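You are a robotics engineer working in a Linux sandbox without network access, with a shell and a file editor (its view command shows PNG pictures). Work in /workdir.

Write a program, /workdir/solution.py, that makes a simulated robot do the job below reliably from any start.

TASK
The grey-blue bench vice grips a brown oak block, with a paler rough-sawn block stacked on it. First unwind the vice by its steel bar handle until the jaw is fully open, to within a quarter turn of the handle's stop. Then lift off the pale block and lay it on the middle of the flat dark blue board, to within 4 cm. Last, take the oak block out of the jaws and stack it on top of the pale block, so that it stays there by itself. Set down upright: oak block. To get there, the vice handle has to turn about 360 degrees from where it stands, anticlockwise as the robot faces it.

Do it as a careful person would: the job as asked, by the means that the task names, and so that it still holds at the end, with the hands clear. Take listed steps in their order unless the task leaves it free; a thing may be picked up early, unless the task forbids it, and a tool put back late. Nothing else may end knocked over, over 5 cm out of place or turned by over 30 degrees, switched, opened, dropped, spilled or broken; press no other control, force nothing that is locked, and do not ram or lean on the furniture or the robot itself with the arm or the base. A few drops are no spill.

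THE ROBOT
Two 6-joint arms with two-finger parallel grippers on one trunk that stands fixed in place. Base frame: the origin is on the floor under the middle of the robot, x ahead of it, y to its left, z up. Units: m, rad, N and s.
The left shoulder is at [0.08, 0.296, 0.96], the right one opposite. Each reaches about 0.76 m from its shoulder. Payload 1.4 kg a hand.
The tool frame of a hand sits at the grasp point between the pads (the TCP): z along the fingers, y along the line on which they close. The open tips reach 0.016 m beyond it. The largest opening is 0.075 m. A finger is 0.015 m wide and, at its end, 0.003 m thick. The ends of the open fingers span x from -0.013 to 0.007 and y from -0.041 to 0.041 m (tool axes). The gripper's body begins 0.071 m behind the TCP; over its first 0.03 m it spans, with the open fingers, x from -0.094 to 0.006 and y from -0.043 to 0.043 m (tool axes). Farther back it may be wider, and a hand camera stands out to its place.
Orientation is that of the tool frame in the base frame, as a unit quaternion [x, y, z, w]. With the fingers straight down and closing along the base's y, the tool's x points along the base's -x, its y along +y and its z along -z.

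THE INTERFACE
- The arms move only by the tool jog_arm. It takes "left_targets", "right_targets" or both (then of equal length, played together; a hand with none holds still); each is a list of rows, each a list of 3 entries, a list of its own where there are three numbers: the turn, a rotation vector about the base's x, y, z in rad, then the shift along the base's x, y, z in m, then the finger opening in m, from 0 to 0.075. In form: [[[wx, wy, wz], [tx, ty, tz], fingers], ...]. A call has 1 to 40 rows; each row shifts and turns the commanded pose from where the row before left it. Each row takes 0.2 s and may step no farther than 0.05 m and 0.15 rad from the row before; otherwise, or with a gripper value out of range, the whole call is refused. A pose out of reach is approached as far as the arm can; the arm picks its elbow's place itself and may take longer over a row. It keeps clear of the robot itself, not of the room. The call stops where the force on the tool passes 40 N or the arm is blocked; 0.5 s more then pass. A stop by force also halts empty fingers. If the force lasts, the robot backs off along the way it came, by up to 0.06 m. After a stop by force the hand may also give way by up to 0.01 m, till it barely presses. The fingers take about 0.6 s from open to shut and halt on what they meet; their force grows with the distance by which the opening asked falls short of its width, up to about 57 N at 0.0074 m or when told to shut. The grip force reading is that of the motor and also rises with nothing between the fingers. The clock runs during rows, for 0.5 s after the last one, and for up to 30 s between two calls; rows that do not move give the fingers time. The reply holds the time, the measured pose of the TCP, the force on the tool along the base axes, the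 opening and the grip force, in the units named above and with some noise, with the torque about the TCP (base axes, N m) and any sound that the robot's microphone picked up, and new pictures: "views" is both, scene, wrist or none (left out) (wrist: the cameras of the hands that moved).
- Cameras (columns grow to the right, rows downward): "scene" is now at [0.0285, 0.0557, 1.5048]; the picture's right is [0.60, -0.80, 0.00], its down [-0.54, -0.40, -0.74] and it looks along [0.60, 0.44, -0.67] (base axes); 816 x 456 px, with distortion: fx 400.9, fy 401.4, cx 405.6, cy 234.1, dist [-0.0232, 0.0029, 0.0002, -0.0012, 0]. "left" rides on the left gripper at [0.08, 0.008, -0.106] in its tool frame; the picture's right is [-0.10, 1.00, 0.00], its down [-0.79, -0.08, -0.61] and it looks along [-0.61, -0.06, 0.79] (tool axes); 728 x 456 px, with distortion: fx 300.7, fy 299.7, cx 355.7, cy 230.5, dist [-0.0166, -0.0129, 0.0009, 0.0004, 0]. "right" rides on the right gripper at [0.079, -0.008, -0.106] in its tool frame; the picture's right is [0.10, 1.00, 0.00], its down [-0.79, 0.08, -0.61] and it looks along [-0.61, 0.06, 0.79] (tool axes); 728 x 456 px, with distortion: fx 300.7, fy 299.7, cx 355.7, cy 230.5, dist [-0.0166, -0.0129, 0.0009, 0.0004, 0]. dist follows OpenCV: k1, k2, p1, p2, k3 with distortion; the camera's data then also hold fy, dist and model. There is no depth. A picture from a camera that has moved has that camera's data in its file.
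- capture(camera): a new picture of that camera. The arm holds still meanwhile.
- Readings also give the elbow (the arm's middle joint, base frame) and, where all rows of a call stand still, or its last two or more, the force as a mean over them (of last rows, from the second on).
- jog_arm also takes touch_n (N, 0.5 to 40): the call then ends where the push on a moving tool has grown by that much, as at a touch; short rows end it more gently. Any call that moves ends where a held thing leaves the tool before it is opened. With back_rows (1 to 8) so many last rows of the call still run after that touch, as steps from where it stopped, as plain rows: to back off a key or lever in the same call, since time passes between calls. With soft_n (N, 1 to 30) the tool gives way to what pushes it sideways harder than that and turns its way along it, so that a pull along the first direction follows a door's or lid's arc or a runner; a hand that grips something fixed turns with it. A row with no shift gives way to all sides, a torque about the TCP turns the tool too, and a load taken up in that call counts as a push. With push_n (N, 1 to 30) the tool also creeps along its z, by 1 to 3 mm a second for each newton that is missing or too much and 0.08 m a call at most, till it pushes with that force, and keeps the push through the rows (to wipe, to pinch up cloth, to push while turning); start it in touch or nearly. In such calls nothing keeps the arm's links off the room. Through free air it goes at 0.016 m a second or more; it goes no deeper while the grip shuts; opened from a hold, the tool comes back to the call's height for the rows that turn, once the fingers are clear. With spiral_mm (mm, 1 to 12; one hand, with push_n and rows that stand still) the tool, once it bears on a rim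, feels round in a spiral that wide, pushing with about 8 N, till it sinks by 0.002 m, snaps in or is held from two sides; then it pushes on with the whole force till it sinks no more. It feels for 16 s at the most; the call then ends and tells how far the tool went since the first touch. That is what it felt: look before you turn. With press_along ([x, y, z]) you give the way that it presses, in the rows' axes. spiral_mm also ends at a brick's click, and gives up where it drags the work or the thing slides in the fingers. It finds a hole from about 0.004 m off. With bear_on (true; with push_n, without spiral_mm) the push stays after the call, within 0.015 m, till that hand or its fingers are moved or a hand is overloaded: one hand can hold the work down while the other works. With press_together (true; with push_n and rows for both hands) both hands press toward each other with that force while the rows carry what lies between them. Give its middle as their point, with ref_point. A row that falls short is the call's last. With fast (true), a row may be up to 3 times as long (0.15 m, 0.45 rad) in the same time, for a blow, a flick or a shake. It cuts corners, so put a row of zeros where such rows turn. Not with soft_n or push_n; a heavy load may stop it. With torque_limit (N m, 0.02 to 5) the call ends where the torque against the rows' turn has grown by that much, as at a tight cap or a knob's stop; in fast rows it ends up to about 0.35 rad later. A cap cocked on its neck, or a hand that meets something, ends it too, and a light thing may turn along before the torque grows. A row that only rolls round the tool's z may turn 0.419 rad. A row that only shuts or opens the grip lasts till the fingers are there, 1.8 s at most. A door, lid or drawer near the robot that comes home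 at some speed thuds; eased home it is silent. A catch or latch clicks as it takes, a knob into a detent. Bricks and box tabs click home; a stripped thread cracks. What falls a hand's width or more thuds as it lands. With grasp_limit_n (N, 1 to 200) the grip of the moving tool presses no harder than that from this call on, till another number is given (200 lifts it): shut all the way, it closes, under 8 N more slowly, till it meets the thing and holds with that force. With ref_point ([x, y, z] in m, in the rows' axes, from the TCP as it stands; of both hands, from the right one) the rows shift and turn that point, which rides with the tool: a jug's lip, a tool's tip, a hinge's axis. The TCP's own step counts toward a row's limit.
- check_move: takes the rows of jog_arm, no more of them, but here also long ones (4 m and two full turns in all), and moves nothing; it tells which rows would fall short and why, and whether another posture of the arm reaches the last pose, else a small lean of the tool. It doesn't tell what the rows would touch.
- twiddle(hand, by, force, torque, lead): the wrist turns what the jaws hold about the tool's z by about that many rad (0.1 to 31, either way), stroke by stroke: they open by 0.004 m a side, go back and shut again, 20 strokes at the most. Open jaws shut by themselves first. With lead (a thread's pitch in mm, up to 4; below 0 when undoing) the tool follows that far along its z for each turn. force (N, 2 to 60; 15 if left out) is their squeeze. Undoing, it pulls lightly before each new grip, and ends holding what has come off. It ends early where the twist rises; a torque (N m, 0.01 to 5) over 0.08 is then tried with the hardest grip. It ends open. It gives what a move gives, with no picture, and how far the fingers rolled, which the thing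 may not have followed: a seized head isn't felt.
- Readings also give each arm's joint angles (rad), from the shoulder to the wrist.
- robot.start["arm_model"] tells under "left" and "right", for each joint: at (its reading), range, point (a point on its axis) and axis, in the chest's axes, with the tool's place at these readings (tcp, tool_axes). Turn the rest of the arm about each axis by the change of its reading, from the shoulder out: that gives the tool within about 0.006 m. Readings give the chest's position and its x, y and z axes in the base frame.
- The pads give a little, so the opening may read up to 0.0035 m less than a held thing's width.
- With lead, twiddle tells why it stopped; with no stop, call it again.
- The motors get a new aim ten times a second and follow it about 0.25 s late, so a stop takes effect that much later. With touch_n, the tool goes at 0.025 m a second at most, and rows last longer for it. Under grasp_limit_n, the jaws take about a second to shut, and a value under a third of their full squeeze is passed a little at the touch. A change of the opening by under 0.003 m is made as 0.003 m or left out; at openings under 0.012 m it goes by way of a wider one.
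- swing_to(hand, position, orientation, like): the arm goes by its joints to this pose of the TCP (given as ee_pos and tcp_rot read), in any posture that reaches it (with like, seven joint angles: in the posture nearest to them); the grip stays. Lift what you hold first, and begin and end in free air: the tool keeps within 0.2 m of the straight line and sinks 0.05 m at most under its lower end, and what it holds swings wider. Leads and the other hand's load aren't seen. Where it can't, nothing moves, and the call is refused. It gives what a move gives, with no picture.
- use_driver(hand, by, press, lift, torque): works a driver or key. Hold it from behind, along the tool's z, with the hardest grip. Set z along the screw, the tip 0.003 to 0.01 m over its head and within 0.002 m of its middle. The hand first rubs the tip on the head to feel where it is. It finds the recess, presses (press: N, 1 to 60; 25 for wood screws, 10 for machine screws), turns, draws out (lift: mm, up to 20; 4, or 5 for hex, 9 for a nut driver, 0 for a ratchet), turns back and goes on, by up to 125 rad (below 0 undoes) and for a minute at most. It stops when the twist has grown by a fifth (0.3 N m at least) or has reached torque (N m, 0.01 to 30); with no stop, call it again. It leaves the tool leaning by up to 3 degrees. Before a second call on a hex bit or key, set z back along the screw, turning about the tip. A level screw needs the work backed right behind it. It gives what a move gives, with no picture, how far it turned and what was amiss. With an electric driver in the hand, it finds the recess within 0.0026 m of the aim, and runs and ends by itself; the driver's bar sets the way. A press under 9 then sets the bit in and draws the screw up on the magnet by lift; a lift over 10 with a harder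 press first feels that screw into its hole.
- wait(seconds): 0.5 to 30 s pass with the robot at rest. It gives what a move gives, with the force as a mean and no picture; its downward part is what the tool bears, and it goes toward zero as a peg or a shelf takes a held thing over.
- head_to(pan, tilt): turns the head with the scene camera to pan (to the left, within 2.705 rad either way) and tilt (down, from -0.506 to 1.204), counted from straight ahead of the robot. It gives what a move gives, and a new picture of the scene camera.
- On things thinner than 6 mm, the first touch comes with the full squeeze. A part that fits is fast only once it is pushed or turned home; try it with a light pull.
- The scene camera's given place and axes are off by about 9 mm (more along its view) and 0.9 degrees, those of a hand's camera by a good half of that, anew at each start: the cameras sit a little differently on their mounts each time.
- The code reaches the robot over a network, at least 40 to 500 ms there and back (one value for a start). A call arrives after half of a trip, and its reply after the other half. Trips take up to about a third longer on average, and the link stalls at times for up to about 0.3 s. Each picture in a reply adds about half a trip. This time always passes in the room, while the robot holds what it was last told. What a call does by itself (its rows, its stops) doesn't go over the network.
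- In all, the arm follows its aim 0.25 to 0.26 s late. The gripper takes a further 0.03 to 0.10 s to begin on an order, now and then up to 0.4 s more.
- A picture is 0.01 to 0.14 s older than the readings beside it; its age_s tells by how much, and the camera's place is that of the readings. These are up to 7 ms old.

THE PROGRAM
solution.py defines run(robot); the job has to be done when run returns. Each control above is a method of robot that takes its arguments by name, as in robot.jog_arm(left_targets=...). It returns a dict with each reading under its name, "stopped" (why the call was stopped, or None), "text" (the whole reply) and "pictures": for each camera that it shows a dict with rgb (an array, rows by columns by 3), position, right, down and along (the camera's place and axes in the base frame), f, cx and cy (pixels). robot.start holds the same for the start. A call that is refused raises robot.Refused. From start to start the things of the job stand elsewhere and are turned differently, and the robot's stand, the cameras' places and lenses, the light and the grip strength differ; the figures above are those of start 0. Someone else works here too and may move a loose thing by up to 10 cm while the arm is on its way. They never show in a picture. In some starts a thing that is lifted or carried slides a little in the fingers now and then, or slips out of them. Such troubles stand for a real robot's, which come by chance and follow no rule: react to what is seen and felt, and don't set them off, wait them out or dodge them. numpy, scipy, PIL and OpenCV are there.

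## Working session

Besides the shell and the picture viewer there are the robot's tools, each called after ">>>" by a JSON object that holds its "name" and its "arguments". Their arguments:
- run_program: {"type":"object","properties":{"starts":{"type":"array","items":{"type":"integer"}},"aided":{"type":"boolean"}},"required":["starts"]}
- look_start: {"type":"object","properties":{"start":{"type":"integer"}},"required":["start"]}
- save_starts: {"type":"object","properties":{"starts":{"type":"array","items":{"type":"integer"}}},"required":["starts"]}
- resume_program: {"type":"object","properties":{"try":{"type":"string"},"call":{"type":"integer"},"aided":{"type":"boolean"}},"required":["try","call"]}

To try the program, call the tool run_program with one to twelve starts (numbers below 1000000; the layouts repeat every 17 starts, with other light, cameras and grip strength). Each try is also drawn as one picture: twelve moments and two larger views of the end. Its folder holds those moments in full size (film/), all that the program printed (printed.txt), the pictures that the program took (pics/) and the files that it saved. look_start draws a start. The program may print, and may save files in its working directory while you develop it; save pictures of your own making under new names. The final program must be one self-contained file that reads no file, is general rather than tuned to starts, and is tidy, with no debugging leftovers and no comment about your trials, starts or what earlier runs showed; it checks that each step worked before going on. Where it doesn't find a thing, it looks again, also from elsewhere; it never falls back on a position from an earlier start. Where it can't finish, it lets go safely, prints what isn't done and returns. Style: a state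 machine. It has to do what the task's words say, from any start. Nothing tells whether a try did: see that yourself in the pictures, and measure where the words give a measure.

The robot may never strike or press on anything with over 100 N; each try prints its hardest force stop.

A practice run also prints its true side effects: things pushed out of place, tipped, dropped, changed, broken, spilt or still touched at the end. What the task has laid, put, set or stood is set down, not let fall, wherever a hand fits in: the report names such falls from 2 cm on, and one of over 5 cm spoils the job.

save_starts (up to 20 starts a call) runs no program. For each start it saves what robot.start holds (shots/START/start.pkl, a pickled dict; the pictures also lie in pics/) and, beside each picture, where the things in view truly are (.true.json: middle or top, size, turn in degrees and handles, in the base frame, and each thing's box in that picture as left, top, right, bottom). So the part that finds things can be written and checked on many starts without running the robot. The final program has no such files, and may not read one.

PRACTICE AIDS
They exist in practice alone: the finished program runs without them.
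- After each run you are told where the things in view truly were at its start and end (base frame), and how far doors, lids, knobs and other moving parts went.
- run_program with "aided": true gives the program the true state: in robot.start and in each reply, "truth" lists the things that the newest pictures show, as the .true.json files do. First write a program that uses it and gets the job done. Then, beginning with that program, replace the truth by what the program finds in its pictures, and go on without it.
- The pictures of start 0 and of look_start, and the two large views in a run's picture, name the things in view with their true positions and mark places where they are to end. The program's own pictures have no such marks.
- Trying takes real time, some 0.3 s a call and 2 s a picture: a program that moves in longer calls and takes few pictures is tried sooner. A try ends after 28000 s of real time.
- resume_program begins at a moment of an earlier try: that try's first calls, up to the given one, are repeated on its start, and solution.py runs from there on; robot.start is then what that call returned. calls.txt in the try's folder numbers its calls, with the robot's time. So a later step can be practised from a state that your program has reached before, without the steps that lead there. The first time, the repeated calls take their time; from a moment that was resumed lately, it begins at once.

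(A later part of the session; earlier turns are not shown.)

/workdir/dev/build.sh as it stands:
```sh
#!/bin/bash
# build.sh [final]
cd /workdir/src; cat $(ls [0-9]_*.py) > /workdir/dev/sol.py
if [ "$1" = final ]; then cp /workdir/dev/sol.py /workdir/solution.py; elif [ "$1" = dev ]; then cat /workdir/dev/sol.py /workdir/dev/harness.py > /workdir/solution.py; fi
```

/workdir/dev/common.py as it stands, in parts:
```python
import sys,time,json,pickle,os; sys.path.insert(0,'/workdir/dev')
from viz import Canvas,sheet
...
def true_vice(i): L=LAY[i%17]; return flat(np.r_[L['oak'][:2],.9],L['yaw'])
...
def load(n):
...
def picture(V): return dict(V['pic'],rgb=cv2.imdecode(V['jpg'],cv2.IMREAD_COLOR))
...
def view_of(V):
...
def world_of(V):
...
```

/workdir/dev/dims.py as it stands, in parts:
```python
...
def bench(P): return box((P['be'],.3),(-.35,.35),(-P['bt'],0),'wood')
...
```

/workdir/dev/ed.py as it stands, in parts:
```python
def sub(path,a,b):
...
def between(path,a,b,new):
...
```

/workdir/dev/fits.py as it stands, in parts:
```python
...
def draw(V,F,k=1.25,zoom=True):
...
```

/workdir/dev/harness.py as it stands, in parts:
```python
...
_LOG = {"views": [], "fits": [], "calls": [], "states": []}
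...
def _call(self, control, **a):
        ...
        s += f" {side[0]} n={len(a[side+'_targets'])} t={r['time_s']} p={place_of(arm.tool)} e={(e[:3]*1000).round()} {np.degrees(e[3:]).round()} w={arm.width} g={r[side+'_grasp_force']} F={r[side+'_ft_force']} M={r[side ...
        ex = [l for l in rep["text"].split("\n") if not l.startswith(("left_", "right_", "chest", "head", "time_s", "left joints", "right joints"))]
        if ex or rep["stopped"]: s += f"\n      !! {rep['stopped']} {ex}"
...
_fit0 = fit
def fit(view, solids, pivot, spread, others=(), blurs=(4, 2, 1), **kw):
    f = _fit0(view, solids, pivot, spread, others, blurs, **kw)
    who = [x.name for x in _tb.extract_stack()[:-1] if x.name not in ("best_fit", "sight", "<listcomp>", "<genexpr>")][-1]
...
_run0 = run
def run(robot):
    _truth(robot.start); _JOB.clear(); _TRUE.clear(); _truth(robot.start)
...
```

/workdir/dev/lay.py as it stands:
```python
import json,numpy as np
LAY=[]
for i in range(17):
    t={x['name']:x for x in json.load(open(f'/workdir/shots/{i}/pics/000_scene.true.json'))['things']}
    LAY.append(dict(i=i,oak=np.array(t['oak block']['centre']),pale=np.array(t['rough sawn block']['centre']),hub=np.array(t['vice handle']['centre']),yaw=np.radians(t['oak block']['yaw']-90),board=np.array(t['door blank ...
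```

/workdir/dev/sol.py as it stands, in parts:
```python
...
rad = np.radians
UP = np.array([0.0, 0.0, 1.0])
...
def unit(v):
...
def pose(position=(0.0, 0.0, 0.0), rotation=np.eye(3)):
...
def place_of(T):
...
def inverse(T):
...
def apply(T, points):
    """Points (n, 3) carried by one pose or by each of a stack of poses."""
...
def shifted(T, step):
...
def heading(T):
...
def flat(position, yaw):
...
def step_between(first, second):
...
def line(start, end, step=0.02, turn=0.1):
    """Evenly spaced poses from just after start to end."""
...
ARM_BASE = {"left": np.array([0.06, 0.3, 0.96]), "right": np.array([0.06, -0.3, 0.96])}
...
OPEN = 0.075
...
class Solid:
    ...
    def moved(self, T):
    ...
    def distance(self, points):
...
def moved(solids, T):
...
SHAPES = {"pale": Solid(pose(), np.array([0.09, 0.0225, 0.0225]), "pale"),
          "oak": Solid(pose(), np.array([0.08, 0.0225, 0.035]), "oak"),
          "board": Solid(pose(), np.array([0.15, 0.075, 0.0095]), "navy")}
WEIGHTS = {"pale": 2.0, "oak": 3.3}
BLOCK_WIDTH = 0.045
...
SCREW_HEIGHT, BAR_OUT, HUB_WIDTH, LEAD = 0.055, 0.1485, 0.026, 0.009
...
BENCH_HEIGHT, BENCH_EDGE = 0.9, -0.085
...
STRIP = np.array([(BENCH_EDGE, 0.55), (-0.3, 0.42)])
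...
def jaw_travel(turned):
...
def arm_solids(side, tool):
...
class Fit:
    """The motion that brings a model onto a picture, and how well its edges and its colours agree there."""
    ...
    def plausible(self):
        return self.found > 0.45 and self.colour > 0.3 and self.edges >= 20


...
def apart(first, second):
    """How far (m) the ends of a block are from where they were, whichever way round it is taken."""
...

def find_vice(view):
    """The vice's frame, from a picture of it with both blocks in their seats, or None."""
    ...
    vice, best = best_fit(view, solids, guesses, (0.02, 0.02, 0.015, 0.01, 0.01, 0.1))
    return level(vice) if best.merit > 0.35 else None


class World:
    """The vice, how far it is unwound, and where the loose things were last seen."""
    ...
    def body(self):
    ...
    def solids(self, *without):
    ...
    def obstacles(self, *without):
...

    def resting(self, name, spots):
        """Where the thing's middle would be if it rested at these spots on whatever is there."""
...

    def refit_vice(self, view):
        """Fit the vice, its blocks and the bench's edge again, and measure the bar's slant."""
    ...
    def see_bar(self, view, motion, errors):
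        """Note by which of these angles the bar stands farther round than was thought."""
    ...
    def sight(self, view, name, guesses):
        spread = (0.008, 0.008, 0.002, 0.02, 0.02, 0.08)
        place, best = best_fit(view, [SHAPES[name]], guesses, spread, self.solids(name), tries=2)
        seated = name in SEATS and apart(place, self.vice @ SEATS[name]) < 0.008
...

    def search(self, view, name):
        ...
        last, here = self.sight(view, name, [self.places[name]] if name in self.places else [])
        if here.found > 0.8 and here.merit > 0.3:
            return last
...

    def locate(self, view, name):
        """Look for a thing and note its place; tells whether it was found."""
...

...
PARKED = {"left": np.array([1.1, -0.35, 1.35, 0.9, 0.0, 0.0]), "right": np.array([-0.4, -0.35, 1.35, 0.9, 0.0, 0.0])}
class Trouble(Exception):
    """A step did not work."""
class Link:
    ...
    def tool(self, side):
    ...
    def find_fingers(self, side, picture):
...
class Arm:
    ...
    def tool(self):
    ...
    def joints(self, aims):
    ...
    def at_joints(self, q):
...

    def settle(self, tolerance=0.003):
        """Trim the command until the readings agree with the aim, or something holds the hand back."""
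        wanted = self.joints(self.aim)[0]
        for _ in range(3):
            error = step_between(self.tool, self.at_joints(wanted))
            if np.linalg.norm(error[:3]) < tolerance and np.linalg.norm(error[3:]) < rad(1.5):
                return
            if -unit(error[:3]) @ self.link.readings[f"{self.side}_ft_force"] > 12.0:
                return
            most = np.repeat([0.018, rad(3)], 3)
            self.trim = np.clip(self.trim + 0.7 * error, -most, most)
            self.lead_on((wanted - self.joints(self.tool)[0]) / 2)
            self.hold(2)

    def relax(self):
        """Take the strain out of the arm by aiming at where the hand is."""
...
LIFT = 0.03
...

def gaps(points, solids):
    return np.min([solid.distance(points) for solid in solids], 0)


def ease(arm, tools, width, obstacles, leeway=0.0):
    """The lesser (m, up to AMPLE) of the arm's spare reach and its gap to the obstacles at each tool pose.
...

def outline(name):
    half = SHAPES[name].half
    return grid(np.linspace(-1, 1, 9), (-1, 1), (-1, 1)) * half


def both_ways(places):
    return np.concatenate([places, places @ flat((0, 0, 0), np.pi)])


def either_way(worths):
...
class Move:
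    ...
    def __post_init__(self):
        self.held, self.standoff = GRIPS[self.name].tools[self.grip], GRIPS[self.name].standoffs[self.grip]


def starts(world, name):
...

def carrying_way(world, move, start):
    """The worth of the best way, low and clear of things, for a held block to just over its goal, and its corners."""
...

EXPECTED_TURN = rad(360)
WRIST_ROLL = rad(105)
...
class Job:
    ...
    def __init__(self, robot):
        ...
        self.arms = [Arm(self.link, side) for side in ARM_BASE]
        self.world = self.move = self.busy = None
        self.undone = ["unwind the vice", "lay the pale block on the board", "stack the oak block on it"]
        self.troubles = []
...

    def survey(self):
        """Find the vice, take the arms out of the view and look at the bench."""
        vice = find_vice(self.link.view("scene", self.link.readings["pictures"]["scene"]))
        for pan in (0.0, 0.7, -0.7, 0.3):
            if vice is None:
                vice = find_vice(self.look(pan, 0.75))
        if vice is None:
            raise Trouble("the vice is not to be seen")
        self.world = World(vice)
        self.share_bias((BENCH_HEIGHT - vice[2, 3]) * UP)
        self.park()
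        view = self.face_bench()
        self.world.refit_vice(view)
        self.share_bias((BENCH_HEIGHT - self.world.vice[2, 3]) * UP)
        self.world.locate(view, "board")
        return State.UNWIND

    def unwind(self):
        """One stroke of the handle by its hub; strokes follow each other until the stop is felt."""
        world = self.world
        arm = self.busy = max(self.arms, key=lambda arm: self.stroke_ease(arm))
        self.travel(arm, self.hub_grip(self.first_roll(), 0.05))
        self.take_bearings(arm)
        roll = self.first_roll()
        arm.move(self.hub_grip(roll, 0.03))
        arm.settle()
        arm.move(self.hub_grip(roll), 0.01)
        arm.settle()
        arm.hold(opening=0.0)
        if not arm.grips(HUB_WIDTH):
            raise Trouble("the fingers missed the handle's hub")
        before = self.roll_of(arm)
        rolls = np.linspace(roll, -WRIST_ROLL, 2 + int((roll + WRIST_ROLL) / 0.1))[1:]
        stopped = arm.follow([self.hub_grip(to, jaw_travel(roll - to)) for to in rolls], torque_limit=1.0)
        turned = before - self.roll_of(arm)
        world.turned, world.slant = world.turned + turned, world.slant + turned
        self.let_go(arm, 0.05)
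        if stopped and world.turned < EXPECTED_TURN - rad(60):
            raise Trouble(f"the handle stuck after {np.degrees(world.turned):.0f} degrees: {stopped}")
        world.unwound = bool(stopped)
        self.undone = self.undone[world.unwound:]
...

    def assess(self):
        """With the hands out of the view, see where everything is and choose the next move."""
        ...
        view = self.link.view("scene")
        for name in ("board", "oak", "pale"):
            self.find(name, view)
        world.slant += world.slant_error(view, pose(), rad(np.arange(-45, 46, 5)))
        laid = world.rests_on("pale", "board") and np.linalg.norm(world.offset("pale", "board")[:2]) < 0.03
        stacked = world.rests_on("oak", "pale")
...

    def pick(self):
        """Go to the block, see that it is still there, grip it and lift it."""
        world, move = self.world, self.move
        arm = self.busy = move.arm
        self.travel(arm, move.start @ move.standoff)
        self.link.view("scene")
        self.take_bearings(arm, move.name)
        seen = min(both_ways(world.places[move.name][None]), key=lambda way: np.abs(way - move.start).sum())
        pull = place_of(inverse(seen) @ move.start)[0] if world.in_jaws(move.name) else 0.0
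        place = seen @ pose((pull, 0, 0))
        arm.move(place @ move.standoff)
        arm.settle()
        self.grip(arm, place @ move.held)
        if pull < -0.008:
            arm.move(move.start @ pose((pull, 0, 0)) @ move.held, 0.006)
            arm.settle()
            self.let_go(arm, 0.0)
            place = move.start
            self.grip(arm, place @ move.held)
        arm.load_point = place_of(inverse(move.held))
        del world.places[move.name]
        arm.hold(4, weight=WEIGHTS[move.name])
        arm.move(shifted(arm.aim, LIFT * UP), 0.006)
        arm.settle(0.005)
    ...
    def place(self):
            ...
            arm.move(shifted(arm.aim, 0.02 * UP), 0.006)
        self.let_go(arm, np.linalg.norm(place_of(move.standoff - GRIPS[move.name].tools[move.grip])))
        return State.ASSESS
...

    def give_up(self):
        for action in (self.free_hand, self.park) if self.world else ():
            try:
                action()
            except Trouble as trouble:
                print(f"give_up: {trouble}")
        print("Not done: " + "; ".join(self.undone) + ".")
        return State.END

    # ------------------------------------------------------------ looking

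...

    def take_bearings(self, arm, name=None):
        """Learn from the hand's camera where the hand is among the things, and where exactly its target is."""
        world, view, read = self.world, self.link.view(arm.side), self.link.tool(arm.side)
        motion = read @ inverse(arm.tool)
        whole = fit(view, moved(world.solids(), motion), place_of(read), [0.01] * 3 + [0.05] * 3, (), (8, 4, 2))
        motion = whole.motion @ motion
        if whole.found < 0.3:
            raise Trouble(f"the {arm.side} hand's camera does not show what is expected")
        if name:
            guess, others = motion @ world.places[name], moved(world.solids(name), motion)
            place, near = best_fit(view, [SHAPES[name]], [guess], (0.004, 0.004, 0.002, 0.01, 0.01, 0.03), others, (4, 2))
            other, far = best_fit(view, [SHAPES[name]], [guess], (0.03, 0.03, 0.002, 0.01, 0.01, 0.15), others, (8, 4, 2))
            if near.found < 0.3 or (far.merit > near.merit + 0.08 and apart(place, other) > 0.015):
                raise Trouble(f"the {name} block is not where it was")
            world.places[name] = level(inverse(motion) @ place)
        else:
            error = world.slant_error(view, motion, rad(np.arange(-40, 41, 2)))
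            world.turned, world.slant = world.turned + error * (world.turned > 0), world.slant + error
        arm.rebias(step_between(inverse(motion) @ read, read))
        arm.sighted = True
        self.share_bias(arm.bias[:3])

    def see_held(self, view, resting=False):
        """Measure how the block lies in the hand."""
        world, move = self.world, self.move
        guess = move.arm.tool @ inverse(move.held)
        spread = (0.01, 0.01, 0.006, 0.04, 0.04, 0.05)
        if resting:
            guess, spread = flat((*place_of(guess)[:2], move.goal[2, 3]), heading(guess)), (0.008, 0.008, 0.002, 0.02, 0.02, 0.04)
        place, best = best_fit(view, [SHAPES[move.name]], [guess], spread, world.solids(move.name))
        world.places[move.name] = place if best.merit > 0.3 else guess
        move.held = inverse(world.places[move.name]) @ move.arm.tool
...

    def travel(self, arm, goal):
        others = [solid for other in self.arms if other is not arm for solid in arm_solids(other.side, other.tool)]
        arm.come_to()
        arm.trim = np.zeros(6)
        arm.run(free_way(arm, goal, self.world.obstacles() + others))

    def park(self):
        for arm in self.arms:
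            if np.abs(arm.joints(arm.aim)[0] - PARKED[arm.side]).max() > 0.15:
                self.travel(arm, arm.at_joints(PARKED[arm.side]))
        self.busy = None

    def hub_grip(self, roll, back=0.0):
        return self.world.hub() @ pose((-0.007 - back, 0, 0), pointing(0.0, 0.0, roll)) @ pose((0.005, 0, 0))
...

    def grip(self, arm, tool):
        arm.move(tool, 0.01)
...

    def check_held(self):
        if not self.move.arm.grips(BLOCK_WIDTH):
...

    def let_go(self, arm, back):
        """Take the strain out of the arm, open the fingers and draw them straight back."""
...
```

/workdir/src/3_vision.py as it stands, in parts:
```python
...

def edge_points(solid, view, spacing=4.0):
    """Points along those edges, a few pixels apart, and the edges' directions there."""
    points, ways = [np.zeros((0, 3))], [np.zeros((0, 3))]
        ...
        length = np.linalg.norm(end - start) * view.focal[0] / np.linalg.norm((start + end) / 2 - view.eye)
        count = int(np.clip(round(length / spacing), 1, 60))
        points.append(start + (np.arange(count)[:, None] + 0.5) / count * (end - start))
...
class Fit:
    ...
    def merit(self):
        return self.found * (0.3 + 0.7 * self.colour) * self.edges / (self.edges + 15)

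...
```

```bash
cd /workdir && cat > /tmp/e.py <<'E'
import sys; sys.path.insert(0,'/workdir/dev')
from ed import *
between('5','    def settle(self','    def relax','''    def settle(self, tolerance=0.003):
        """Trim the command until the readings agree with the aim, unless something holds the hand back."""
        wanted = self.joints(self.aim)[0]
        for last in (False, False, False, True):
            error = step_between(self.tool, self.at_joints(wanted))
            if np.linalg.norm(error[:3]) < tolerance and np.linalg.norm(error[3:]) < rad(1.5):
                return True
            if last or -unit(error[:3]) @ self.link.readings[f"{self.side}_ft_force"] > 12.0:
                return False
            most = np.repeat([0.018, rad(3)], 3)
            self.trim = np.clip(self.trim + 0.7 * error, -most, most)
            self.lead_on((wanted - self.joints(self.tool)[0]) / 2)
            self.hold(2)

''')
sub('7','''        self.world = self.move = self.busy = None
''','''        self.world = self.turner = self.move = self.busy = self.doubted = None
        self.torque = 1.0
''')
between('7','    def survey(self)','    def assess','''    def survey(self):
        """Find the vice, take the arms out of the view and look at the bench."""
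        pictures = self.link.readings["pictures"]
        for side in ARM_BASE:
            self.link.find_fingers(side, pictures[side])
        vice = find_vice(self.link.view("scene", pictures["scene"]))
        for pan in (0.0, 0.7, -0.7, 0.3):
            if vice is None:
                vice = find_vice(self.look(pan, 0.75))
        if vice is None:
            raise Trouble("the vice is not to be seen")
        self.world = World(vice)
        self.turner = max(self.arms, key=self.stroke_ease)
        self.share_bias((BENCH_HEIGHT - vice[2, 3]) * UP)
        self.park()
        view = self.face_bench()
        self.world.refit_vice(view)
        self.share_bias((BENCH_HEIGHT - self.world.vice[2, 3]) * UP)
        self.world.locate(view, "board")
        return State.UNWIND

    def unwind(self):
        """One stroke of the handle by its hub; strokes follow each other until the stop is felt."""
        world, arm = self.world, self.turner
        self.travel(arm, self.hub_grip(self.first_roll(), 0.05))
        self.take_bearings(arm)
        roll, self.busy = self.first_roll(), arm
        arm.move(self.hub_grip(roll, 0.03))
        arm.settle()
        self.grip(arm, self.hub_grip(roll), HUB_WIDTH)
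        before = self.roll_of(arm)
        rolls = np.linspace(roll, -WRIST_ROLL, 2 + int((roll + WRIST_ROLL) / 0.1))[1:]
        stopped = arm.follow([self.hub_grip(to, jaw_travel(roll - to)) for to in rolls], torque_limit=self.torque)
        world.turned += before - self.roll_of(arm)
        self.let_go(0.05)
        if stopped is None and world.turned < 1.5 * EXPECTED_TURN:
            return State.UNWIND
        if stopped is None or "torque" not in stopped:
            raise Trouble(f"the handle's stop was not felt: {stopped}")
        if world.turned < LEAST_TURN:
            self.torque = min(self.torque + 0.5, 2.0)
            raise Trouble(f"the handle stuck after {np.degrees(world.turned):.0f} degrees")
        world.unwound = True
        return State.ASSESS

''')
sub('7','''EXPECTED_TURN = rad(360)''','''EXPECTED_TURN, LEAST_TURN = rad(360), rad(300)''')
sub('7','''        for name in ("board", "oak", "pale"):
            self.find(name, view)
        world.slant += world.slant_error(view, pose(), rad(np.arange(-45, 46, 5)))
''','''        world.see_bar(view, pose(), rad(np.arange(-45, 46, 5)))
        if world.turned < LEAST_TURN:
            world.unwound = False
            return State.UNWIND
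        self.undone = self.undone[-2:]
        for name in ("board", "oak", "pale"):
            self.find(name, view)
''')
between('7','    def pick(self)','    def carry','''    def pick(self):
        """Go to the block, see that it is still there, grip it and lift it."""
        world, move, arm = self.world, self.move, self.move.arm
        self.travel(arm, move.start @ move.standoff)
        self.take_bearings(arm, move.name)
        self.busy = arm
        place = min(both_ways(world.places[move.name][None]), key=lambda way: np.abs(way - move.start).sum())
        depth = pose((place_of(inverse(place) @ move.start)[0], 0, 0))
        arm.move(place @ depth @ move.standoff)
        arm.settle()
        self.grip(arm, place @ depth @ move.held, BLOCK_WIDTH)
        if depth[0, 3] < -0.008:
            place = self.draw_out(arm, place)
        move.held = inverse(place) @ arm.tool
        arm.load_point = place_of(inverse(move.held))
        del world.places[move.name]
        arm.hold(4, weight=WEIGHTS[move.name])
        arm.move(shifted(arm.aim, LIFT * UP), 0.006)
        arm.settle(0.005)
        self.check_held()
        return State.CARRY

''')
sub('7','''        self.let_go(arm, np.linalg.norm(place_of(move.standoff - GRIPS[move.name].tools[move.grip])))''','''        self.let_go(move.approach)''')
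sub('6','''GRIPS[self.name].standoffs[self.grip]
''','''GRIPS[self.name].standoffs[self.grip]
        self.approach = np.linalg.norm(place_of(self.standoff - self.held))
''')
between('7','    def give_up','    # ------------------------------------------------------------ looking','''    def give_up(self):
        for action in (self.free_hand, self.free_hand, self.park) if self.world else ():
            try:
                action()
            except Trouble as trouble:
                print(f"give_up: {trouble}")
        print("Not done: " + "; ".join(self.undone) + ".")
        return State.END

''')
between('7','    def take_bearings','    def see_held','''    def take_bearings(self, arm, name=None):
        """Learn from the hand's camera where the hand is among the things, and exactly so beside its target."""
        world, view, read = self.world, self.link.view(arm.side), self.link.tool(arm.side)
        motion = read @ inverse(arm.tool)
        spread = np.repeat([0.012, 0.05], 3)
        whole = fit(view, moved(world.solids(), motion), place_of(read), spread, blurs=(10, 5, 2), tries=12)
        if whole.found < 0.35:
            raise Trouble(f"the {arm.side} hand's camera does not show what is expected")
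        motion = whole.motion @ motion
        if name:
            motion = self.see_target(view, motion, name) @ motion
        else:
            world.see_bar(view, motion, rad(np.arange(-40, 41, 2)))
        arm.rebias(step_between(inverse(motion) @ read, read))
        arm.sighted = True
        self.share_bias(arm.bias[:3])

    def see_target(self, view, motion, name):
        """The small motion that fits a block to the hand's picture. A doubt is left to the head's camera to settle."""
        last, others = self.world.places[name], moved(self.world.solids(name), motion)
        look = lambda spread, **search: best_fit(view, [SHAPES[name]], [motion @ last], spread, others, **search)
        place, near = look((0.004, 0.004, 0.003, 0.015, 0.015, 0.03), tries=4)
        other, far = look((0.035, 0.035, 0.003, 0.015, 0.015, 0.2), blurs=(12, 6, 2), tries=8)
        doubtful = near.found < 0.68 or (far.found > near.found + 0.08 and apart(place, other) > 0.015)
        if doubtful and (self.doubted is None or apart(self.doubted, last) > 0.01):
            self.doubted = last
            raise Trouble(f"the {name} block is not where it was")
        return near.motion if near.found > 0.55 else pose()

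''')
between('7','    def travel','    def hub_grip','''    def travel(self, arm, goal):
        others = [solid for other in self.arms if other is not arm for solid in arm_solids(other.side, other.tool)]
        arm.come_to()
        arm.trim = np.zeros(6)
        arm.run(free_way(arm, goal, self.world.obstacles() + others))

    def park(self):
        for arm in self.arms:
            if np.abs(arm.joints(arm.aim)[0] - PARKED[arm.side]).max() > 0.15:
                self.travel(arm, arm.at_joints(PARKED[arm.side]))

''')
between('7','    def grip(self','    def check_held','''    def grip(self, arm, tool, width):
        arm.move(tool, 0.01)
        if not arm.settle():
            arm.relax()
        arm.hold(opening=0.0)
        if not arm.grips(width):
            raise Trouble(f"the fingers closed to {arm.width:.3f} m, not to {width:.3f} m")

    def draw_out(self, arm, place):
        """Slide the block part way out of the jaws and grip it nearer to its middle; returns where it then is."""
        held = inverse(place) @ arm.tool
        arm.move(self.move.start @ held, 0.006)
        arm.settle()
        place = flat((*place_of(arm.tool @ inverse(held))[:2], place[2, 3]), heading(self.move.start))
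        self.world.places[self.move.name] = place
        arm.relax()
        arm.hold(opening=OPEN)
        self.grip(arm, self.move.start @ self.move.held, BLOCK_WIDTH)
        return place

''')
between('7','    def let_go','def run(robot)','''    def let_go(self, back):
        """Take the strain out of the working arm, open its fingers and draw them straight back."""
        arm = self.busy
        arm.weight = 0.0
        arm.relax()
        arm.hold(opening=OPEN)
        arm.come_to()
        stopped = arm.follow(line(arm.aim, arm.aim @ pose((0, 0, -back)), 0.01))
        if stopped and stopped != "out of reach":
            raise Trouble(f"the {arm.side} hand does not come free: {stopped}")
        self.busy = None

    def free_hand(self):
        """Set down whatever the working hand still holds, and take the hand back."""
        arm = self.busy
        if arm is not None:
            if arm.weight and arm.grips(BLOCK_WIDTH):
                self.set_down(arm, 25)
            self.let_go(self.move.approach if self.world.unwound else 0.05)


''')
sub('4','best.merit > 0.35','best.merit > 0.45')
sub('/workdir/dev/harness.py','def fit(view, solids, pivot, spread, others=(), blurs=(4, 2, 1), **kw):','def fit(view, solids, pivot, spread, others=(), blurs=(4, 2, 1), **kw):\n    view.id = getattr(view, "id", len(_LOG["views"]))')
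sub('/workdir/dev/harness.py','if l.startswith(("left_", "right_", "chest", "head", "time_s", "left joints", "right joints"))]' if False else '"time_s", "left joints"','"time_s", "stops so far", "left joints"')
E
python /tmp/e.py && bash dev/build.sh && cat > dev/bench_scene.py <<'E'
import sys; sys.path.insert(0,'/workdir/dev')
from common import *
for run in sys.argv[1:]:
    L=load(run); seen=set()
    for i,V in enumerate(L['views']):
        if V['camera']!='scene' or V['state']!='ASSESS': continue
        key=str([np.round(V['truth'][n]['centre'],2) for n in ('pale','oak')])
        if key in seen: continue
        seen.add(key); v=view_of(V); w=world_of(V); tv=true_vice(int(L['dir'].split('start')[-1])); o=f'{run} v{i}'
        for name in ('board','oak','pale'):
            tr=V['truth'][name]; true=w.vice@inverse(tv)@flat(tr['centre'],np.radians(tr['yaw']+90*(name=='pale')))
            last,here=w.sight(v,name,[w.places[name]] if name in w.places else [])
            keep=w.places.pop(name,None); spots=apply(w.vice,grid(*[np.arange(lo,hi,0.01) for lo,hi in STRIP],[0.0]))
            G=likely_places(v,[SHAPES[name]],w.resting(name,spots),rad(np.arange(0,180,10)),6,0.025); R_=[w.sight(v,name,[g]) for g in G]
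            good=[f for p,f in R_ if apart(p,true)<.025]; bad=[f for p,f in R_ if apart(p,true)>=.025]; b=lambda fs:max(fs,key=lambda f:f.merit,default=Fit(pose()))
            o+=f' | {name} {apart(last,true)*1000:.0f}mm {here.found:.2f}/{here.colour:.2f}/{here.merit:.2f} g{b(good).merit:.2f} b{b(bad).found:.2f}/{b(bad).merit:.2f}'
            w.places[name]=last if apart(last,true)<.025 else true
        print(o,flush=True)
E
python dev/bench_scene.py 6 7_1 7_3 7_7 7_14 7_15
```

```text
6 v5 | board 6mm 0.99/0.71/0.72 g0.73 b0.57/0.39 | oak 0mm 0.93/0.86/0.69 g0.00 b0.94/0.39 | pale 1mm 0.92/0.78/0.69 g0.70 b0.89/0.66
6 v9 | board 6mm 0.99/0.71/0.72 g0.72 b0.57/0.38 | oak 0mm 0.94/0.87/0.74 g0.74 b0.60/0.39 | pale 4mm 0.80/0.65/0.53 g0.53 b0.56/0.37
6 v11 | board 6mm 0.97/0.70/0.70 g0.71 b0.50/0.35 | oak 0mm 0.94/0.87/0.74 g0.74 b0.59/0.39 | pale 70mm 0.36/0.62/0.23 g0.49 b0.70/0.34
6 v15 | board 6mm 0.99/0.55/0.62 g0.62 b0.61/0.36 | oak 0mm 0.95/0.87/0.74 g0.74 b0.58/0.38 | pale 6mm 0.98/0.72/0.67 g0.67 b0.60/0.39
6 v19 | board 6mm 0.97/0.59/0.62 g0.62 b0.54/0.25 | oak 5mm 0.91/0.99/0.78 g0.78 b0.52/0.41 | pale 6mm 0.95/0.58/0.55 g0.00 b0.56/0.37
7_1 v5 | board 4mm 1.00/0.81/0.75 g0.75 b0.53/0.38 | oak 0mm 0.96/0.87/0.69 g0.00 b0.96/0.39 | pale 1mm 0.94/0.77/0.68 g0.68 b0.54/0.38
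7_1 v12 | board 4mm 1.00/0.79/0.74 g0.74 b0.53/0.38 | oak 1mm 0.97/0.88/0.74 g0.74 b0.67/0.42 | pale 4mm 0.81/0.72/0.57 g0.56 b0.55/0.39
7_1 v21 | board 4mm 1.00/0.63/0.64 g0.66 b0.54/0.38 | oak 1mm 0.98/0.88/0.75 g0.74 b0.67/0.42 | pale 4mm 0.98/0.69/0.64 g0.62 b0.77/0.45
7_1 v28 | board 4mm 0.99/0.62/0.63 g0.63 b0.64/0.46 | oak 6mm 0.98/0.97/0.80 g0.78 b0.65/0.50 | pale 3mm 0.92/0.58/0.51 g0.00 b0.88/0.41
7_3 v5 | board 7mm 0.98/0.73/0.70 g0.70 b0.59/0.40 | oak 0mm 0.89/0.84/0.58 g0.00 b0.94/0.34 | pale 1mm 0.90/0.77/0.62 g0.62 b0.78/0.53
7_3 v12 | board 7mm 0.98/0.73/0.70 g0.70 b0.58/0.39 | oak 0mm 0.95/0.85/0.68 g0.69 b0.77/0.52 | pale 5mm 0.91/0.84/0.67 g0.67 b0.74/0.58
7_3 v19 | board 8mm 0.97/0.58/0.60 g0.60 b0.63/0.36 | oak 0mm 0.97/0.86/0.69 g0.70 b0.66/0.42 | pale 7mm 0.78/0.83/0.56 g0.56 b0.59/0.43
7_3 v26 | board 8mm 0.99/0.54/0.59 g0.58 b0.67/0.39 | oak 17mm 0.77/0.93/0.60 g0.63 b0.69/0.54 | pale 8mm 0.86/0.65/0.42 g0.00 b0.64/0.35
7_7 v5 | board 3mm 1.00/0.74/0.74 g0.73 b0.66/0.52 | oak 0mm 0.94/0.88/0.70 g0.00 b0.38/0.22 | pale 1mm 0.91/0.78/0.67 g0.67 b0.87/0.63
7_7 v12 | board 3mm 1.00/0.58/0.63 g0.62 b0.67/0.46 | oak 0mm 0.91/0.84/0.69 g0.67 b0.46/0.29 | pale 3mm 0.97/0.70/0.64 g0.64 b0.71/0.46
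7_14 v5 | board 3mm 0.95/0.59/0.60 g0.60 b0.63/0.40 | oak 0mm 0.91/0.85/0.63 g0.00 b0.49/0.32 | pale 1mm 0.91/0.78/0.65 g0.66 b0.86/0.61
7_14 v12 | board 3mm 0.98/0.60/0.61 g0.63 b0.64/0.41 | oak 0mm 0.93/0.85/0.68 g0.68 b0.66/0.44 | pale 4mm 0.80/0.80/0.58 g0.59 b0.54/0.42
7_14 v19 | board 3mm 0.96/0.42/0.50 g0.49 b0.61/0.32 | oak 0mm 0.93/0.86/0.68 g0.67 b0.64/0.40 | pale 4mm 0.97/0.70/0.62 g0.62 b0.72/0.45
7_14 v26 | board 4mm 0.92/0.45/0.49 g0.49 b0.47/0.25 | oak 6mm 0.94/0.97/0.75 g0.75 b0.69/0.51 | pale 4mm 0.94/0.58/0.51 g0.00 b0.55/0.28
7_15 v5 | board 7mm 1.00/0.69/0.69 g0.67 b0.66/0.41 | oak 0mm 0.95/0.87/0.65 g0.00 b0.95/0.36 | pale 1mm 0.91/0.73/0.62 g0.61 b0.88/0.59
7_15 v12 | board 7mm 1.00/0.69/0.68 g0.67 b0.73/0.50 | oak 0mm 0.97/0.86/0.71 g0.71 b0.71/0.45 | pale 4mm 0.89/0.72/0.61 g0.60 b0.67/0.46
7_15 v25 | board 9mm 1.00/0.59/0.62 g0.61 b0.65/0.37 | oak 0mm 0.97/0.86/0.72 g0.71 b0.72/0.45 | pale 7mm 0.94/0.70/0.61 g0.62 b0.69/0.42
7_15 v31 | board 9mm 1.00/0.60/0.62 g0.62 b0.63/0.36 | oak 3mm 0.98/0.84/0.71 g0.71 b0.67/0.42 | pale 7mm 0.94/0.70/0.61 g0.62 b0.69/0.45
7_15 v34 | board 9mm 1.00/0.60/0.62 g0.62 b0.67/0.38 | oak 3mm 0.97/0.84/0.70 g0.70 b0.63/0.40 | pale 7mm 0.94/0.70/0.61 g0.62 b0.69/0.45
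7_15 v43 | board 9mm 1.00/0.60/0.62 g0.61 b0.66/0.37 | oak 1244mm 0.00/0.00/0.00 g0.72 b0.68/0.43 | pale 6mm 0.93/0.70/0.60 g0.62 b0.68/0.44
```

```bash
cd /workdir && cat > /tmp/h.py <<'E'
import sys; sys.path.insert(0,'/workdir/dev')
from common import *
from fits import draw
ims=[]
for run,i,name in (('7_3',26,'oak'),('7_3',12,'pale'),('7_3',12,'oak'),('6',5,'pale'),('7_3',19,'pale'),('7_15',12,'board')):
    L=load(run); V=L['views'][i]; v=view_of(V); w=world_of(V); tv=true_vice(int(L['dir'].split('start')[-1]))
    tr=V['truth'][name]; true=w.vice@inverse(tv)@flat(tr['centre'],np.radians(tr['yaw']+90*(name=='pale')))
    last,here=w.sight(v,name,[w.places[name]]); w.places.pop(name); spots=apply(w.vice,grid(*[np.arange(lo,hi,0.01) for lo,hi in STRIP],[0.0]))
    G=likely_places(v,[SHAPES[name]],w.resting(name,spots),rad(np.arange(0,180,10)),6,0.025); R_=[w.sight(v,name,[g]) for g in G]
    p,f=max([(p,f) for p,f in R_ if apart(p,true)>=.025],key=lambda e:e[1].merit)
    for P,ff in ((last,here),(p,f)):
        ims.append(draw(V,dict(solids=[SHAPES[name].moved(P).__dict__],others=[s.__dict__ for s in w.solids(name)],result=dict(ff.__dict__,motion=pose()),view=i,who=run+name),k=.62))
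sheet(ims,4)
E
python /tmp/h.py
```

```text
(no output)
```

View /tmp/z.png

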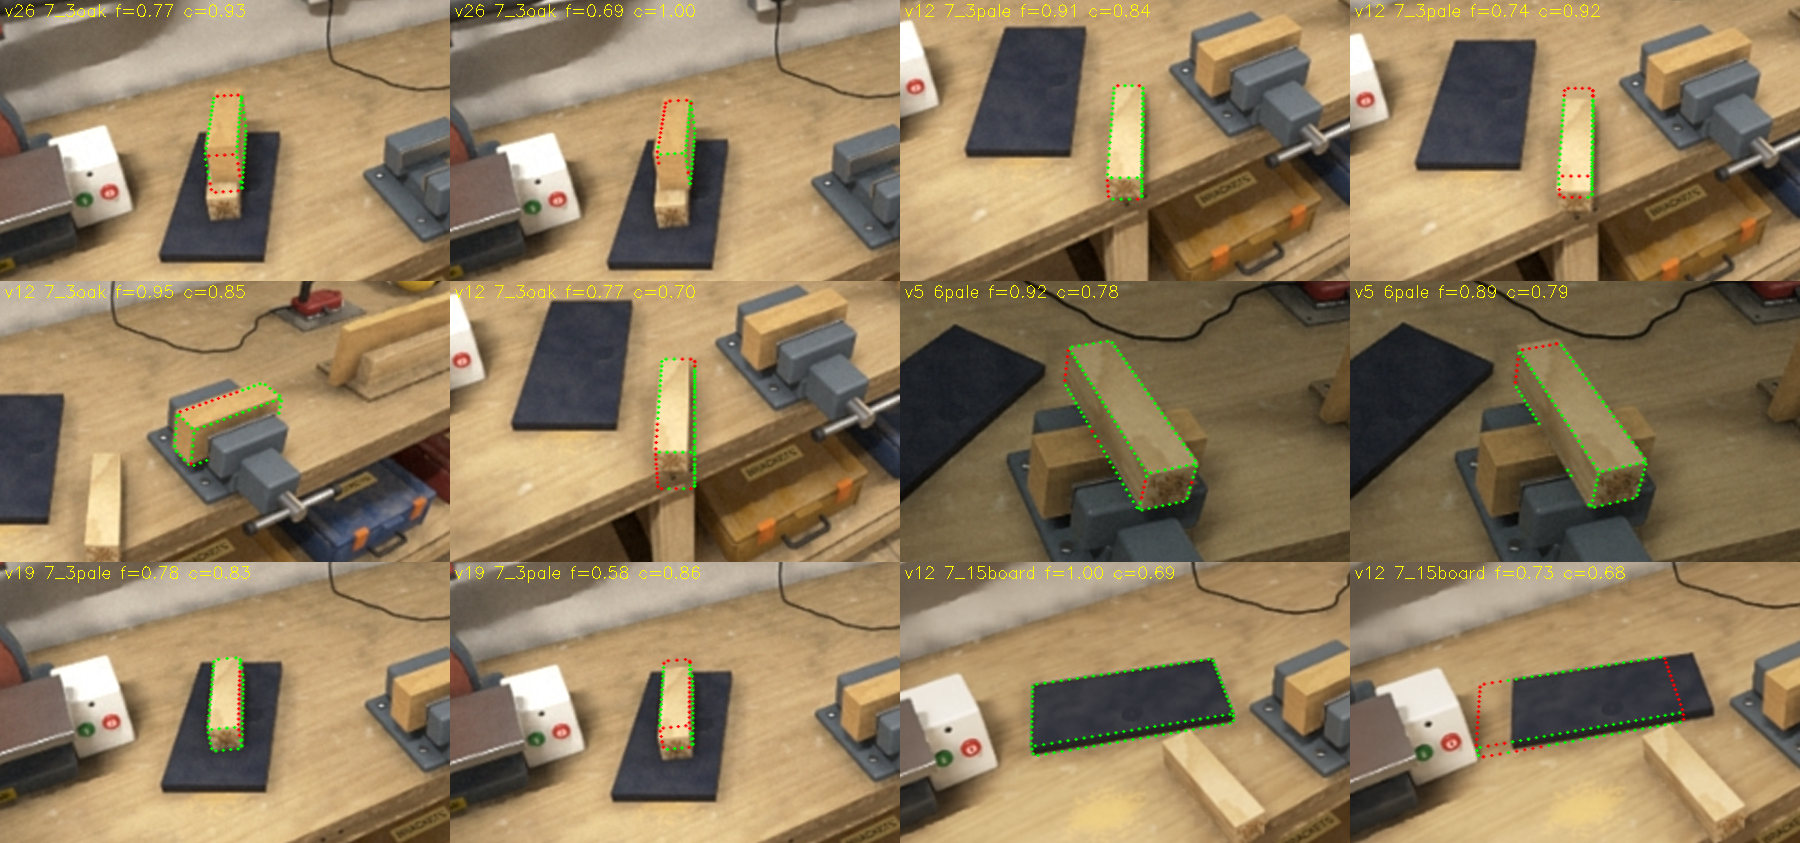

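```bash
cd /workdir && cat > /tmp/e.py <<'E'
import sys; sys.path.insert(0,'/workdir/dev')
from ed import *
sub('3','''def edge_points(solid, view, spacing=4.0):
    """Points along those edges, a few pixels apart, and the edges' directions there."""''','''def edge_points(solid, view):
    """Points along those edges, closer on short ones so that these have their say, and the edges' directions."""''')
sub('3','int(np.clip(round(length / spacing), 1, 60))','int(np.clip(round(min(length / 2, 2 * np.sqrt(length))), 1, 50))')
sub('3','return self.found * (0.3','return self.found ** 2 * (0.3')
sub('4','best.merit > 0.45','best.merit > 0.33')
sub('4','self.solids(name), tries=2)','self.solids(name), tries=3)')
sub('4','(0.008, 0.008, 0.002, 0.02, 0.02, 0.08)','(0.01, 0.01, 0.002, 0.02, 0.02, 0.08)')
E
python /tmp/e.py && bash dev/build.sh && (python dev/bench_scene.py 6 7_1 7_3 7_14 | cut -c1-200 > /tmp/a.txt & python dev/bench_run.py > /tmp/b.txt; wait; cat /tmp/a.txt; cut -c1-150 /tmp/b.txt)
```

```text
6 v5 | board 6mm 1.00/0.71/0.71 g0.71 b0.54/0.17 | oak 0mm 0.91/0.86/0.64 g0.00 b0.88/0.35 | pale 1mm 0.90/0.78/0.61 g0.60 b0.81/0.50
6 v9 | board 6mm 0.97/0.71/0.67 g0.68 b0.49/0.14 | oak 0mm 0.94/0.87/0.70 g0.69 b0.59/0.23 | pale 4mm 0.80/0.65/0.43 g0.42 b0.68/0.24
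6 v11 | board 6mm 0.98/0.70/0.69 g0.69 b0.50/0.17 | oak 0mm 0.94/0.87/0.70 g0.69 b0.60/0.24 | pale 19mm 0.38/0.62/0.09 g0.40 b0.80/0.34
6 v15 | board 6mm 0.99/0.56/0.61 g0.61 b0.52/0.16 | oak 0mm 0.94/0.88/0.70 g0.68 b0.60/0.24 | pale 6mm 0.98/0.72/0.67 g0.67 b0.77/0.32
6 v19 | board 6mm 0.97/0.59/0.60 g0.60 b0.42/0.08 | oak 5mm 0.91/0.99/0.73 g0.73 b0.48/0.19 | pale 6mm 0.97/0.58/0.57 g0.00 b0.48/0.14
7_1 v5 | board 4mm 1.00/0.80/0.74 g0.75 b0.50/0.17 | oak 0mm 0.97/0.87/0.71 g0.00 b0.45/0.13 | pale 1mm 0.92/0.77/0.63 g0.63 b0.83/0.51
7_1 v12 | board 4mm 1.00/0.79/0.74 g0.74 b0.50/0.16 | oak 1mm 0.97/0.88/0.74 g0.73 b0.62/0.25 | pale 4mm 0.80/0.72/0.45 g0.45 b0.90/0.41
7_1 v21 | board 4mm 0.99/0.63/0.62 g0.65 b0.62/0.22 | oak 1mm 0.97/0.88/0.74 g0.72 b0.59/0.25 | pale 4mm 0.96/0.69/0.63 g0.61 b0.93/0.44
7_1 v28 | board 4mm 1.00/0.61/0.62 g0.63 b0.59/0.16 | oak 5mm 0.95/0.97/0.77 g0.80 b0.67/0.33 | pale 3mm 0.89/0.58/0.46 g0.00 b0.81/0.33
7_3 v5 | board 7mm 0.99/0.73/0.70 g0.68 b0.61/0.19 | oak 0mm 0.91/0.85/0.60 g0.00 b0.96/0.38 | pale 1mm 0.86/0.76/0.53 g0.54 b0.79/0.45
7_3 v12 | board 7mm 0.98/0.73/0.69 g0.68 b0.56/0.17 | oak 0mm 0.96/0.85/0.70 g0.70 b0.75/0.39 | pale 5mm 0.88/0.84/0.59 g0.59 b0.83/0.31
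7_3 v19 | board 8mm 1.00/0.59/0.62 g0.60 b0.59/0.20 | oak 0mm 0.95/0.85/0.69 g0.72 b0.69/0.32 | pale 8mm 0.81/0.83/0.49 g0.50 b0.82/0.30
7_3 v26 | board 8mm 0.97/0.54/0.56 g0.56 b0.62/0.23 | oak 7mm 0.86/0.97/0.63 g0.62 b0.74/0.41 | pale 8mm 0.80/0.68/0.38 g0.00 b0.78/0.31
7_14 v5 | board 3mm 0.92/0.59/0.53 g0.56 b0.57/0.21 | oak 0mm 0.90/0.85/0.59 g0.00 b0.77/0.42 | pale 1mm 0.90/0.79/0.59 g0.60 b0.83/0.51
7_14 v12 | board 3mm 0.96/0.59/0.58 g0.58 b0.54/0.19 | oak 0mm 0.92/0.85/0.65 g0.65 b0.70/0.34 | pale 4mm 0.85/0.80/0.54 g0.53 b0.73/0.32
7_14 v19 | board 4mm 0.93/0.42/0.45 g0.44 b0.51/0.14 | oak 0mm 0.91/0.86/0.64 g0.65 b0.62/0.24 | pale 4mm 0.96/0.70/0.63 g0.63 b0.77/0.31
7_14 v26 | board 4mm 0.93/0.45/0.46 g0.44 b0.52/0.14 | oak 5mm 0.94/0.97/0.74 g0.74 b0.73/0.43 | pale 4mm 0.90/0.58/0.47 g0.00 b0.65/0.23
6 6 pale 0.80/0.89 0.80/0.89 0.81/0.89 0.80/0.89 0.81/0.89 whole 0.2 block 0.0 diff [1. 1. 0.]
6 10 pale 0.40/0.27 0.49/0.53 0.49/0.54 0.39/0.51 0.49/0.54 whole 35.6 block 37.5 diff [1. 4. 1.]
6 12 pale 0.93/0.92 0.93/0.92 0.93/0.92 0.94/0.92 0.93/0.92 whole 0.0 block 0.0 diff [ 0.  1. -0.]
6 16 oak 0.68/0.96 0.69/0.96 0.70/0.96 0.69/0.96 0.69/0.96 whole 0.6 block 0.1 diff [-0.  0. -0.]
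7_1 7 pale 0.80/0.90 0.80/0.90 0.80/0.90 0.80/0.90 0.80/0.90 whole 0.1 block 0.1 diff [1. 1. 0.]
7_1 14 pale 0.78/0.89 0.77/0.90 0.78/0.90 0.78/0.90 0.77/0.89 whole 0.0 block 0.1 diff [-0. -1.  1.]
7_1 23 oak 0.75/0.94 0.74/0.94 0.75/0.94 0.74/0.94 0.75/0.94 whole 0.2 block 0.1 diff [-0.  1.  0.]
7_3 7 pale 0.84/0.84 0.85/0.81 0.84/0.84 0.85/0.81 0.86/0.81 whole 1.5 block 5.1 diff [-2. -2.  1.]
7_3 14 pale 0.66/0.78 0.66/0.78 0.66/0.78 0.66/0.78 0.66/0.78 whole 0.1 block 0.0 diff [-4. -1.  1.]
7_3 21 oak 0.64/1.00 0.63/1.00 0.63/1.00 0.63/1.00 0.63/1.00 whole 2.5 block 0.6 diff [-4.  4.  1.]
7_7 7 pale 0.70/0.74 0.70/0.73 0.70/0.71 0.65/0.69 0.64/0.67 whole 0.6 block 0.9 diff [-1. -1. -0.]
7_7 14 oak 0.66/0.90 0.66/0.90 0.67/0.90 0.66/0.90 0.67/0.90 whole 0.3 block 0.1 diff [-0.  0. -0.]
7_7 17 oak 0.68/0.92 0.67/0.93 0.68/0.92 0.68/0.93 0.68/0.92 whole 0.3 block 0.1 diff [ 1. -1. -1.]
7_7 32 oak 0.59/0.88 0.66/0.87 0.66/0.87 0.65/0.87 0.66/0.87 whole 4.3 block 0.8 diff [ 0. -0. -0.]
7_14 7 pale 0.75/0.75 0.74/0.75 0.74/0.75 0.75/0.75 0.74/0.75 whole 0.1 block 0.0 diff [ 0. -0.  0.]
7_14 14 pale 0.63/0.83 0.61/0.83 0.62/0.84 0.62/0.83 0.62/0.83 whole 1.3 block 0.0 diff [ 1.  0. -1.]
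7_14 21 oak 0.66/0.75 0.66/0.76 0.68/0.76 0.67/0.76 0.66/0.76 whole 1.0 block 0.1 diff [-0.  0.  0.]
7_15 7 pale 0.70/0.92 0.66/0.87 0.70/0.92 0.69/0.91 0.73/0.91 whole 4.4 block 5.7 diff [-2. -1. -1.]
7_15 14 pale 0.70/0.88 0.70/0.88 0.71/0.88 0.70/0.88 0.70/0.94 whole 0.1 block 2.3 diff [-1.  1.  1.]
7_15 20 pale 0.71/0.92 0.72/0.93 0.71/0.93 0.72/0.93 0.72/0.93 whole 0.1 block 0.0 diff [ 1.  0. -0.]
7_15 27 oak 0.68/0.97 0.66/0.97 0.61/0.97 0.64/0.97 0.66/0.97 whole 6.8 block 0.8 diff [-4.  4. -1.]
7_15 33 oak 0.62/0.99 0.63/0.99 0.62/0.97 0.62/0.99 0.62/0.99 whole 0.2 block 0.3 diff [-0.  0. -0.]
[ 0.022  0.571  2.134 37.523] 1.866476921601729
```

```bash
cd /workdir && cat > /tmp/e.py <<'E'
import sys; sys.path.insert(0,'/workdir/dev')
from ed import *
sub('6','''def gaps(points, solids):
    return np.min([solid.distance(points) for solid in solids], 0)


''','')
sub('6','''def outline(name):
    half = SHAPES[name].half
    return grid(np.linspace(-1, 1, 9), (-1, 1), (-1, 1)) * half


''','')
sub('4','''def find_vice(view):''','''def outline(name):
    return grid(np.linspace(-1, 1, 9), (-1, 1), (-1, 1)) * SHAPES[name].half


def gaps(points, solids):
    return np.min([solid.distance(points) for solid in solids], 0)


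def find_vice(view):''')
between('4','    def resting(self','            over = ','''    def supports(self, name):
        under = {"board": [], "pale": ["board", "oak"], "oak": ["board", "pale"]}[name]
        return [self.solid(other) for other in under if other in self.places] + self.body()

    def resting(self, name, spots):
        """Where the thing's middle would be if it rested at these spots on whatever is there."""
        spots = np.c_[spots[:, :2], np.full(len(spots), self.vice[2, 3])]
        for solid in self.supports(name):
''')
between('4','        if here.found > 0.8','    def locate','''        if here.found > 0.78 and here.merit > 0.3:
            return last
        spots = apply(self.vice, grid(*[np.arange(low, high, 0.01) for low, high in STRIP], [0.0]))
        guesses = likely_places(view, [SHAPES[name]], self.resting(name, spots), rad(np.arange(0, 180, 10)), 12, 0.025)
        guesses = [guess for guess in guesses if gaps(apply(guess, outline(name)), self.supports(name)).min() > -0.01]
        other, there = self.sight(view, name, guesses)
        if there.merit > max(0.28, here.merit + 0.05):
            return other
        return last if here.plausible else None

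''')
sub('7','near.found < 0.68','near.found < 0.62')
sub('7','place if best.merit > 0.3 else guess','place if best.plausible else guess')
sub('7','[guess], spread, world.solids(move.name))','[guess], spread, world.solids(move.name), tries=4)')
sub('3','self.found > 0.45 and','self.found > 0.55 and')
sub('7','''        self.travel(arm, move.start @ move.standoff)
''','''        self.travel(arm, move.start @ move.standoff)
''')
E
python /tmp/e.py && bash dev/build.sh dev && python -m pyflakes dev/sol.py 2>&1 | head; python -c "import ast;ast.parse(open('/workdir/solution.py').read())"
```

```text
python3.13: No module named pyflakes
```

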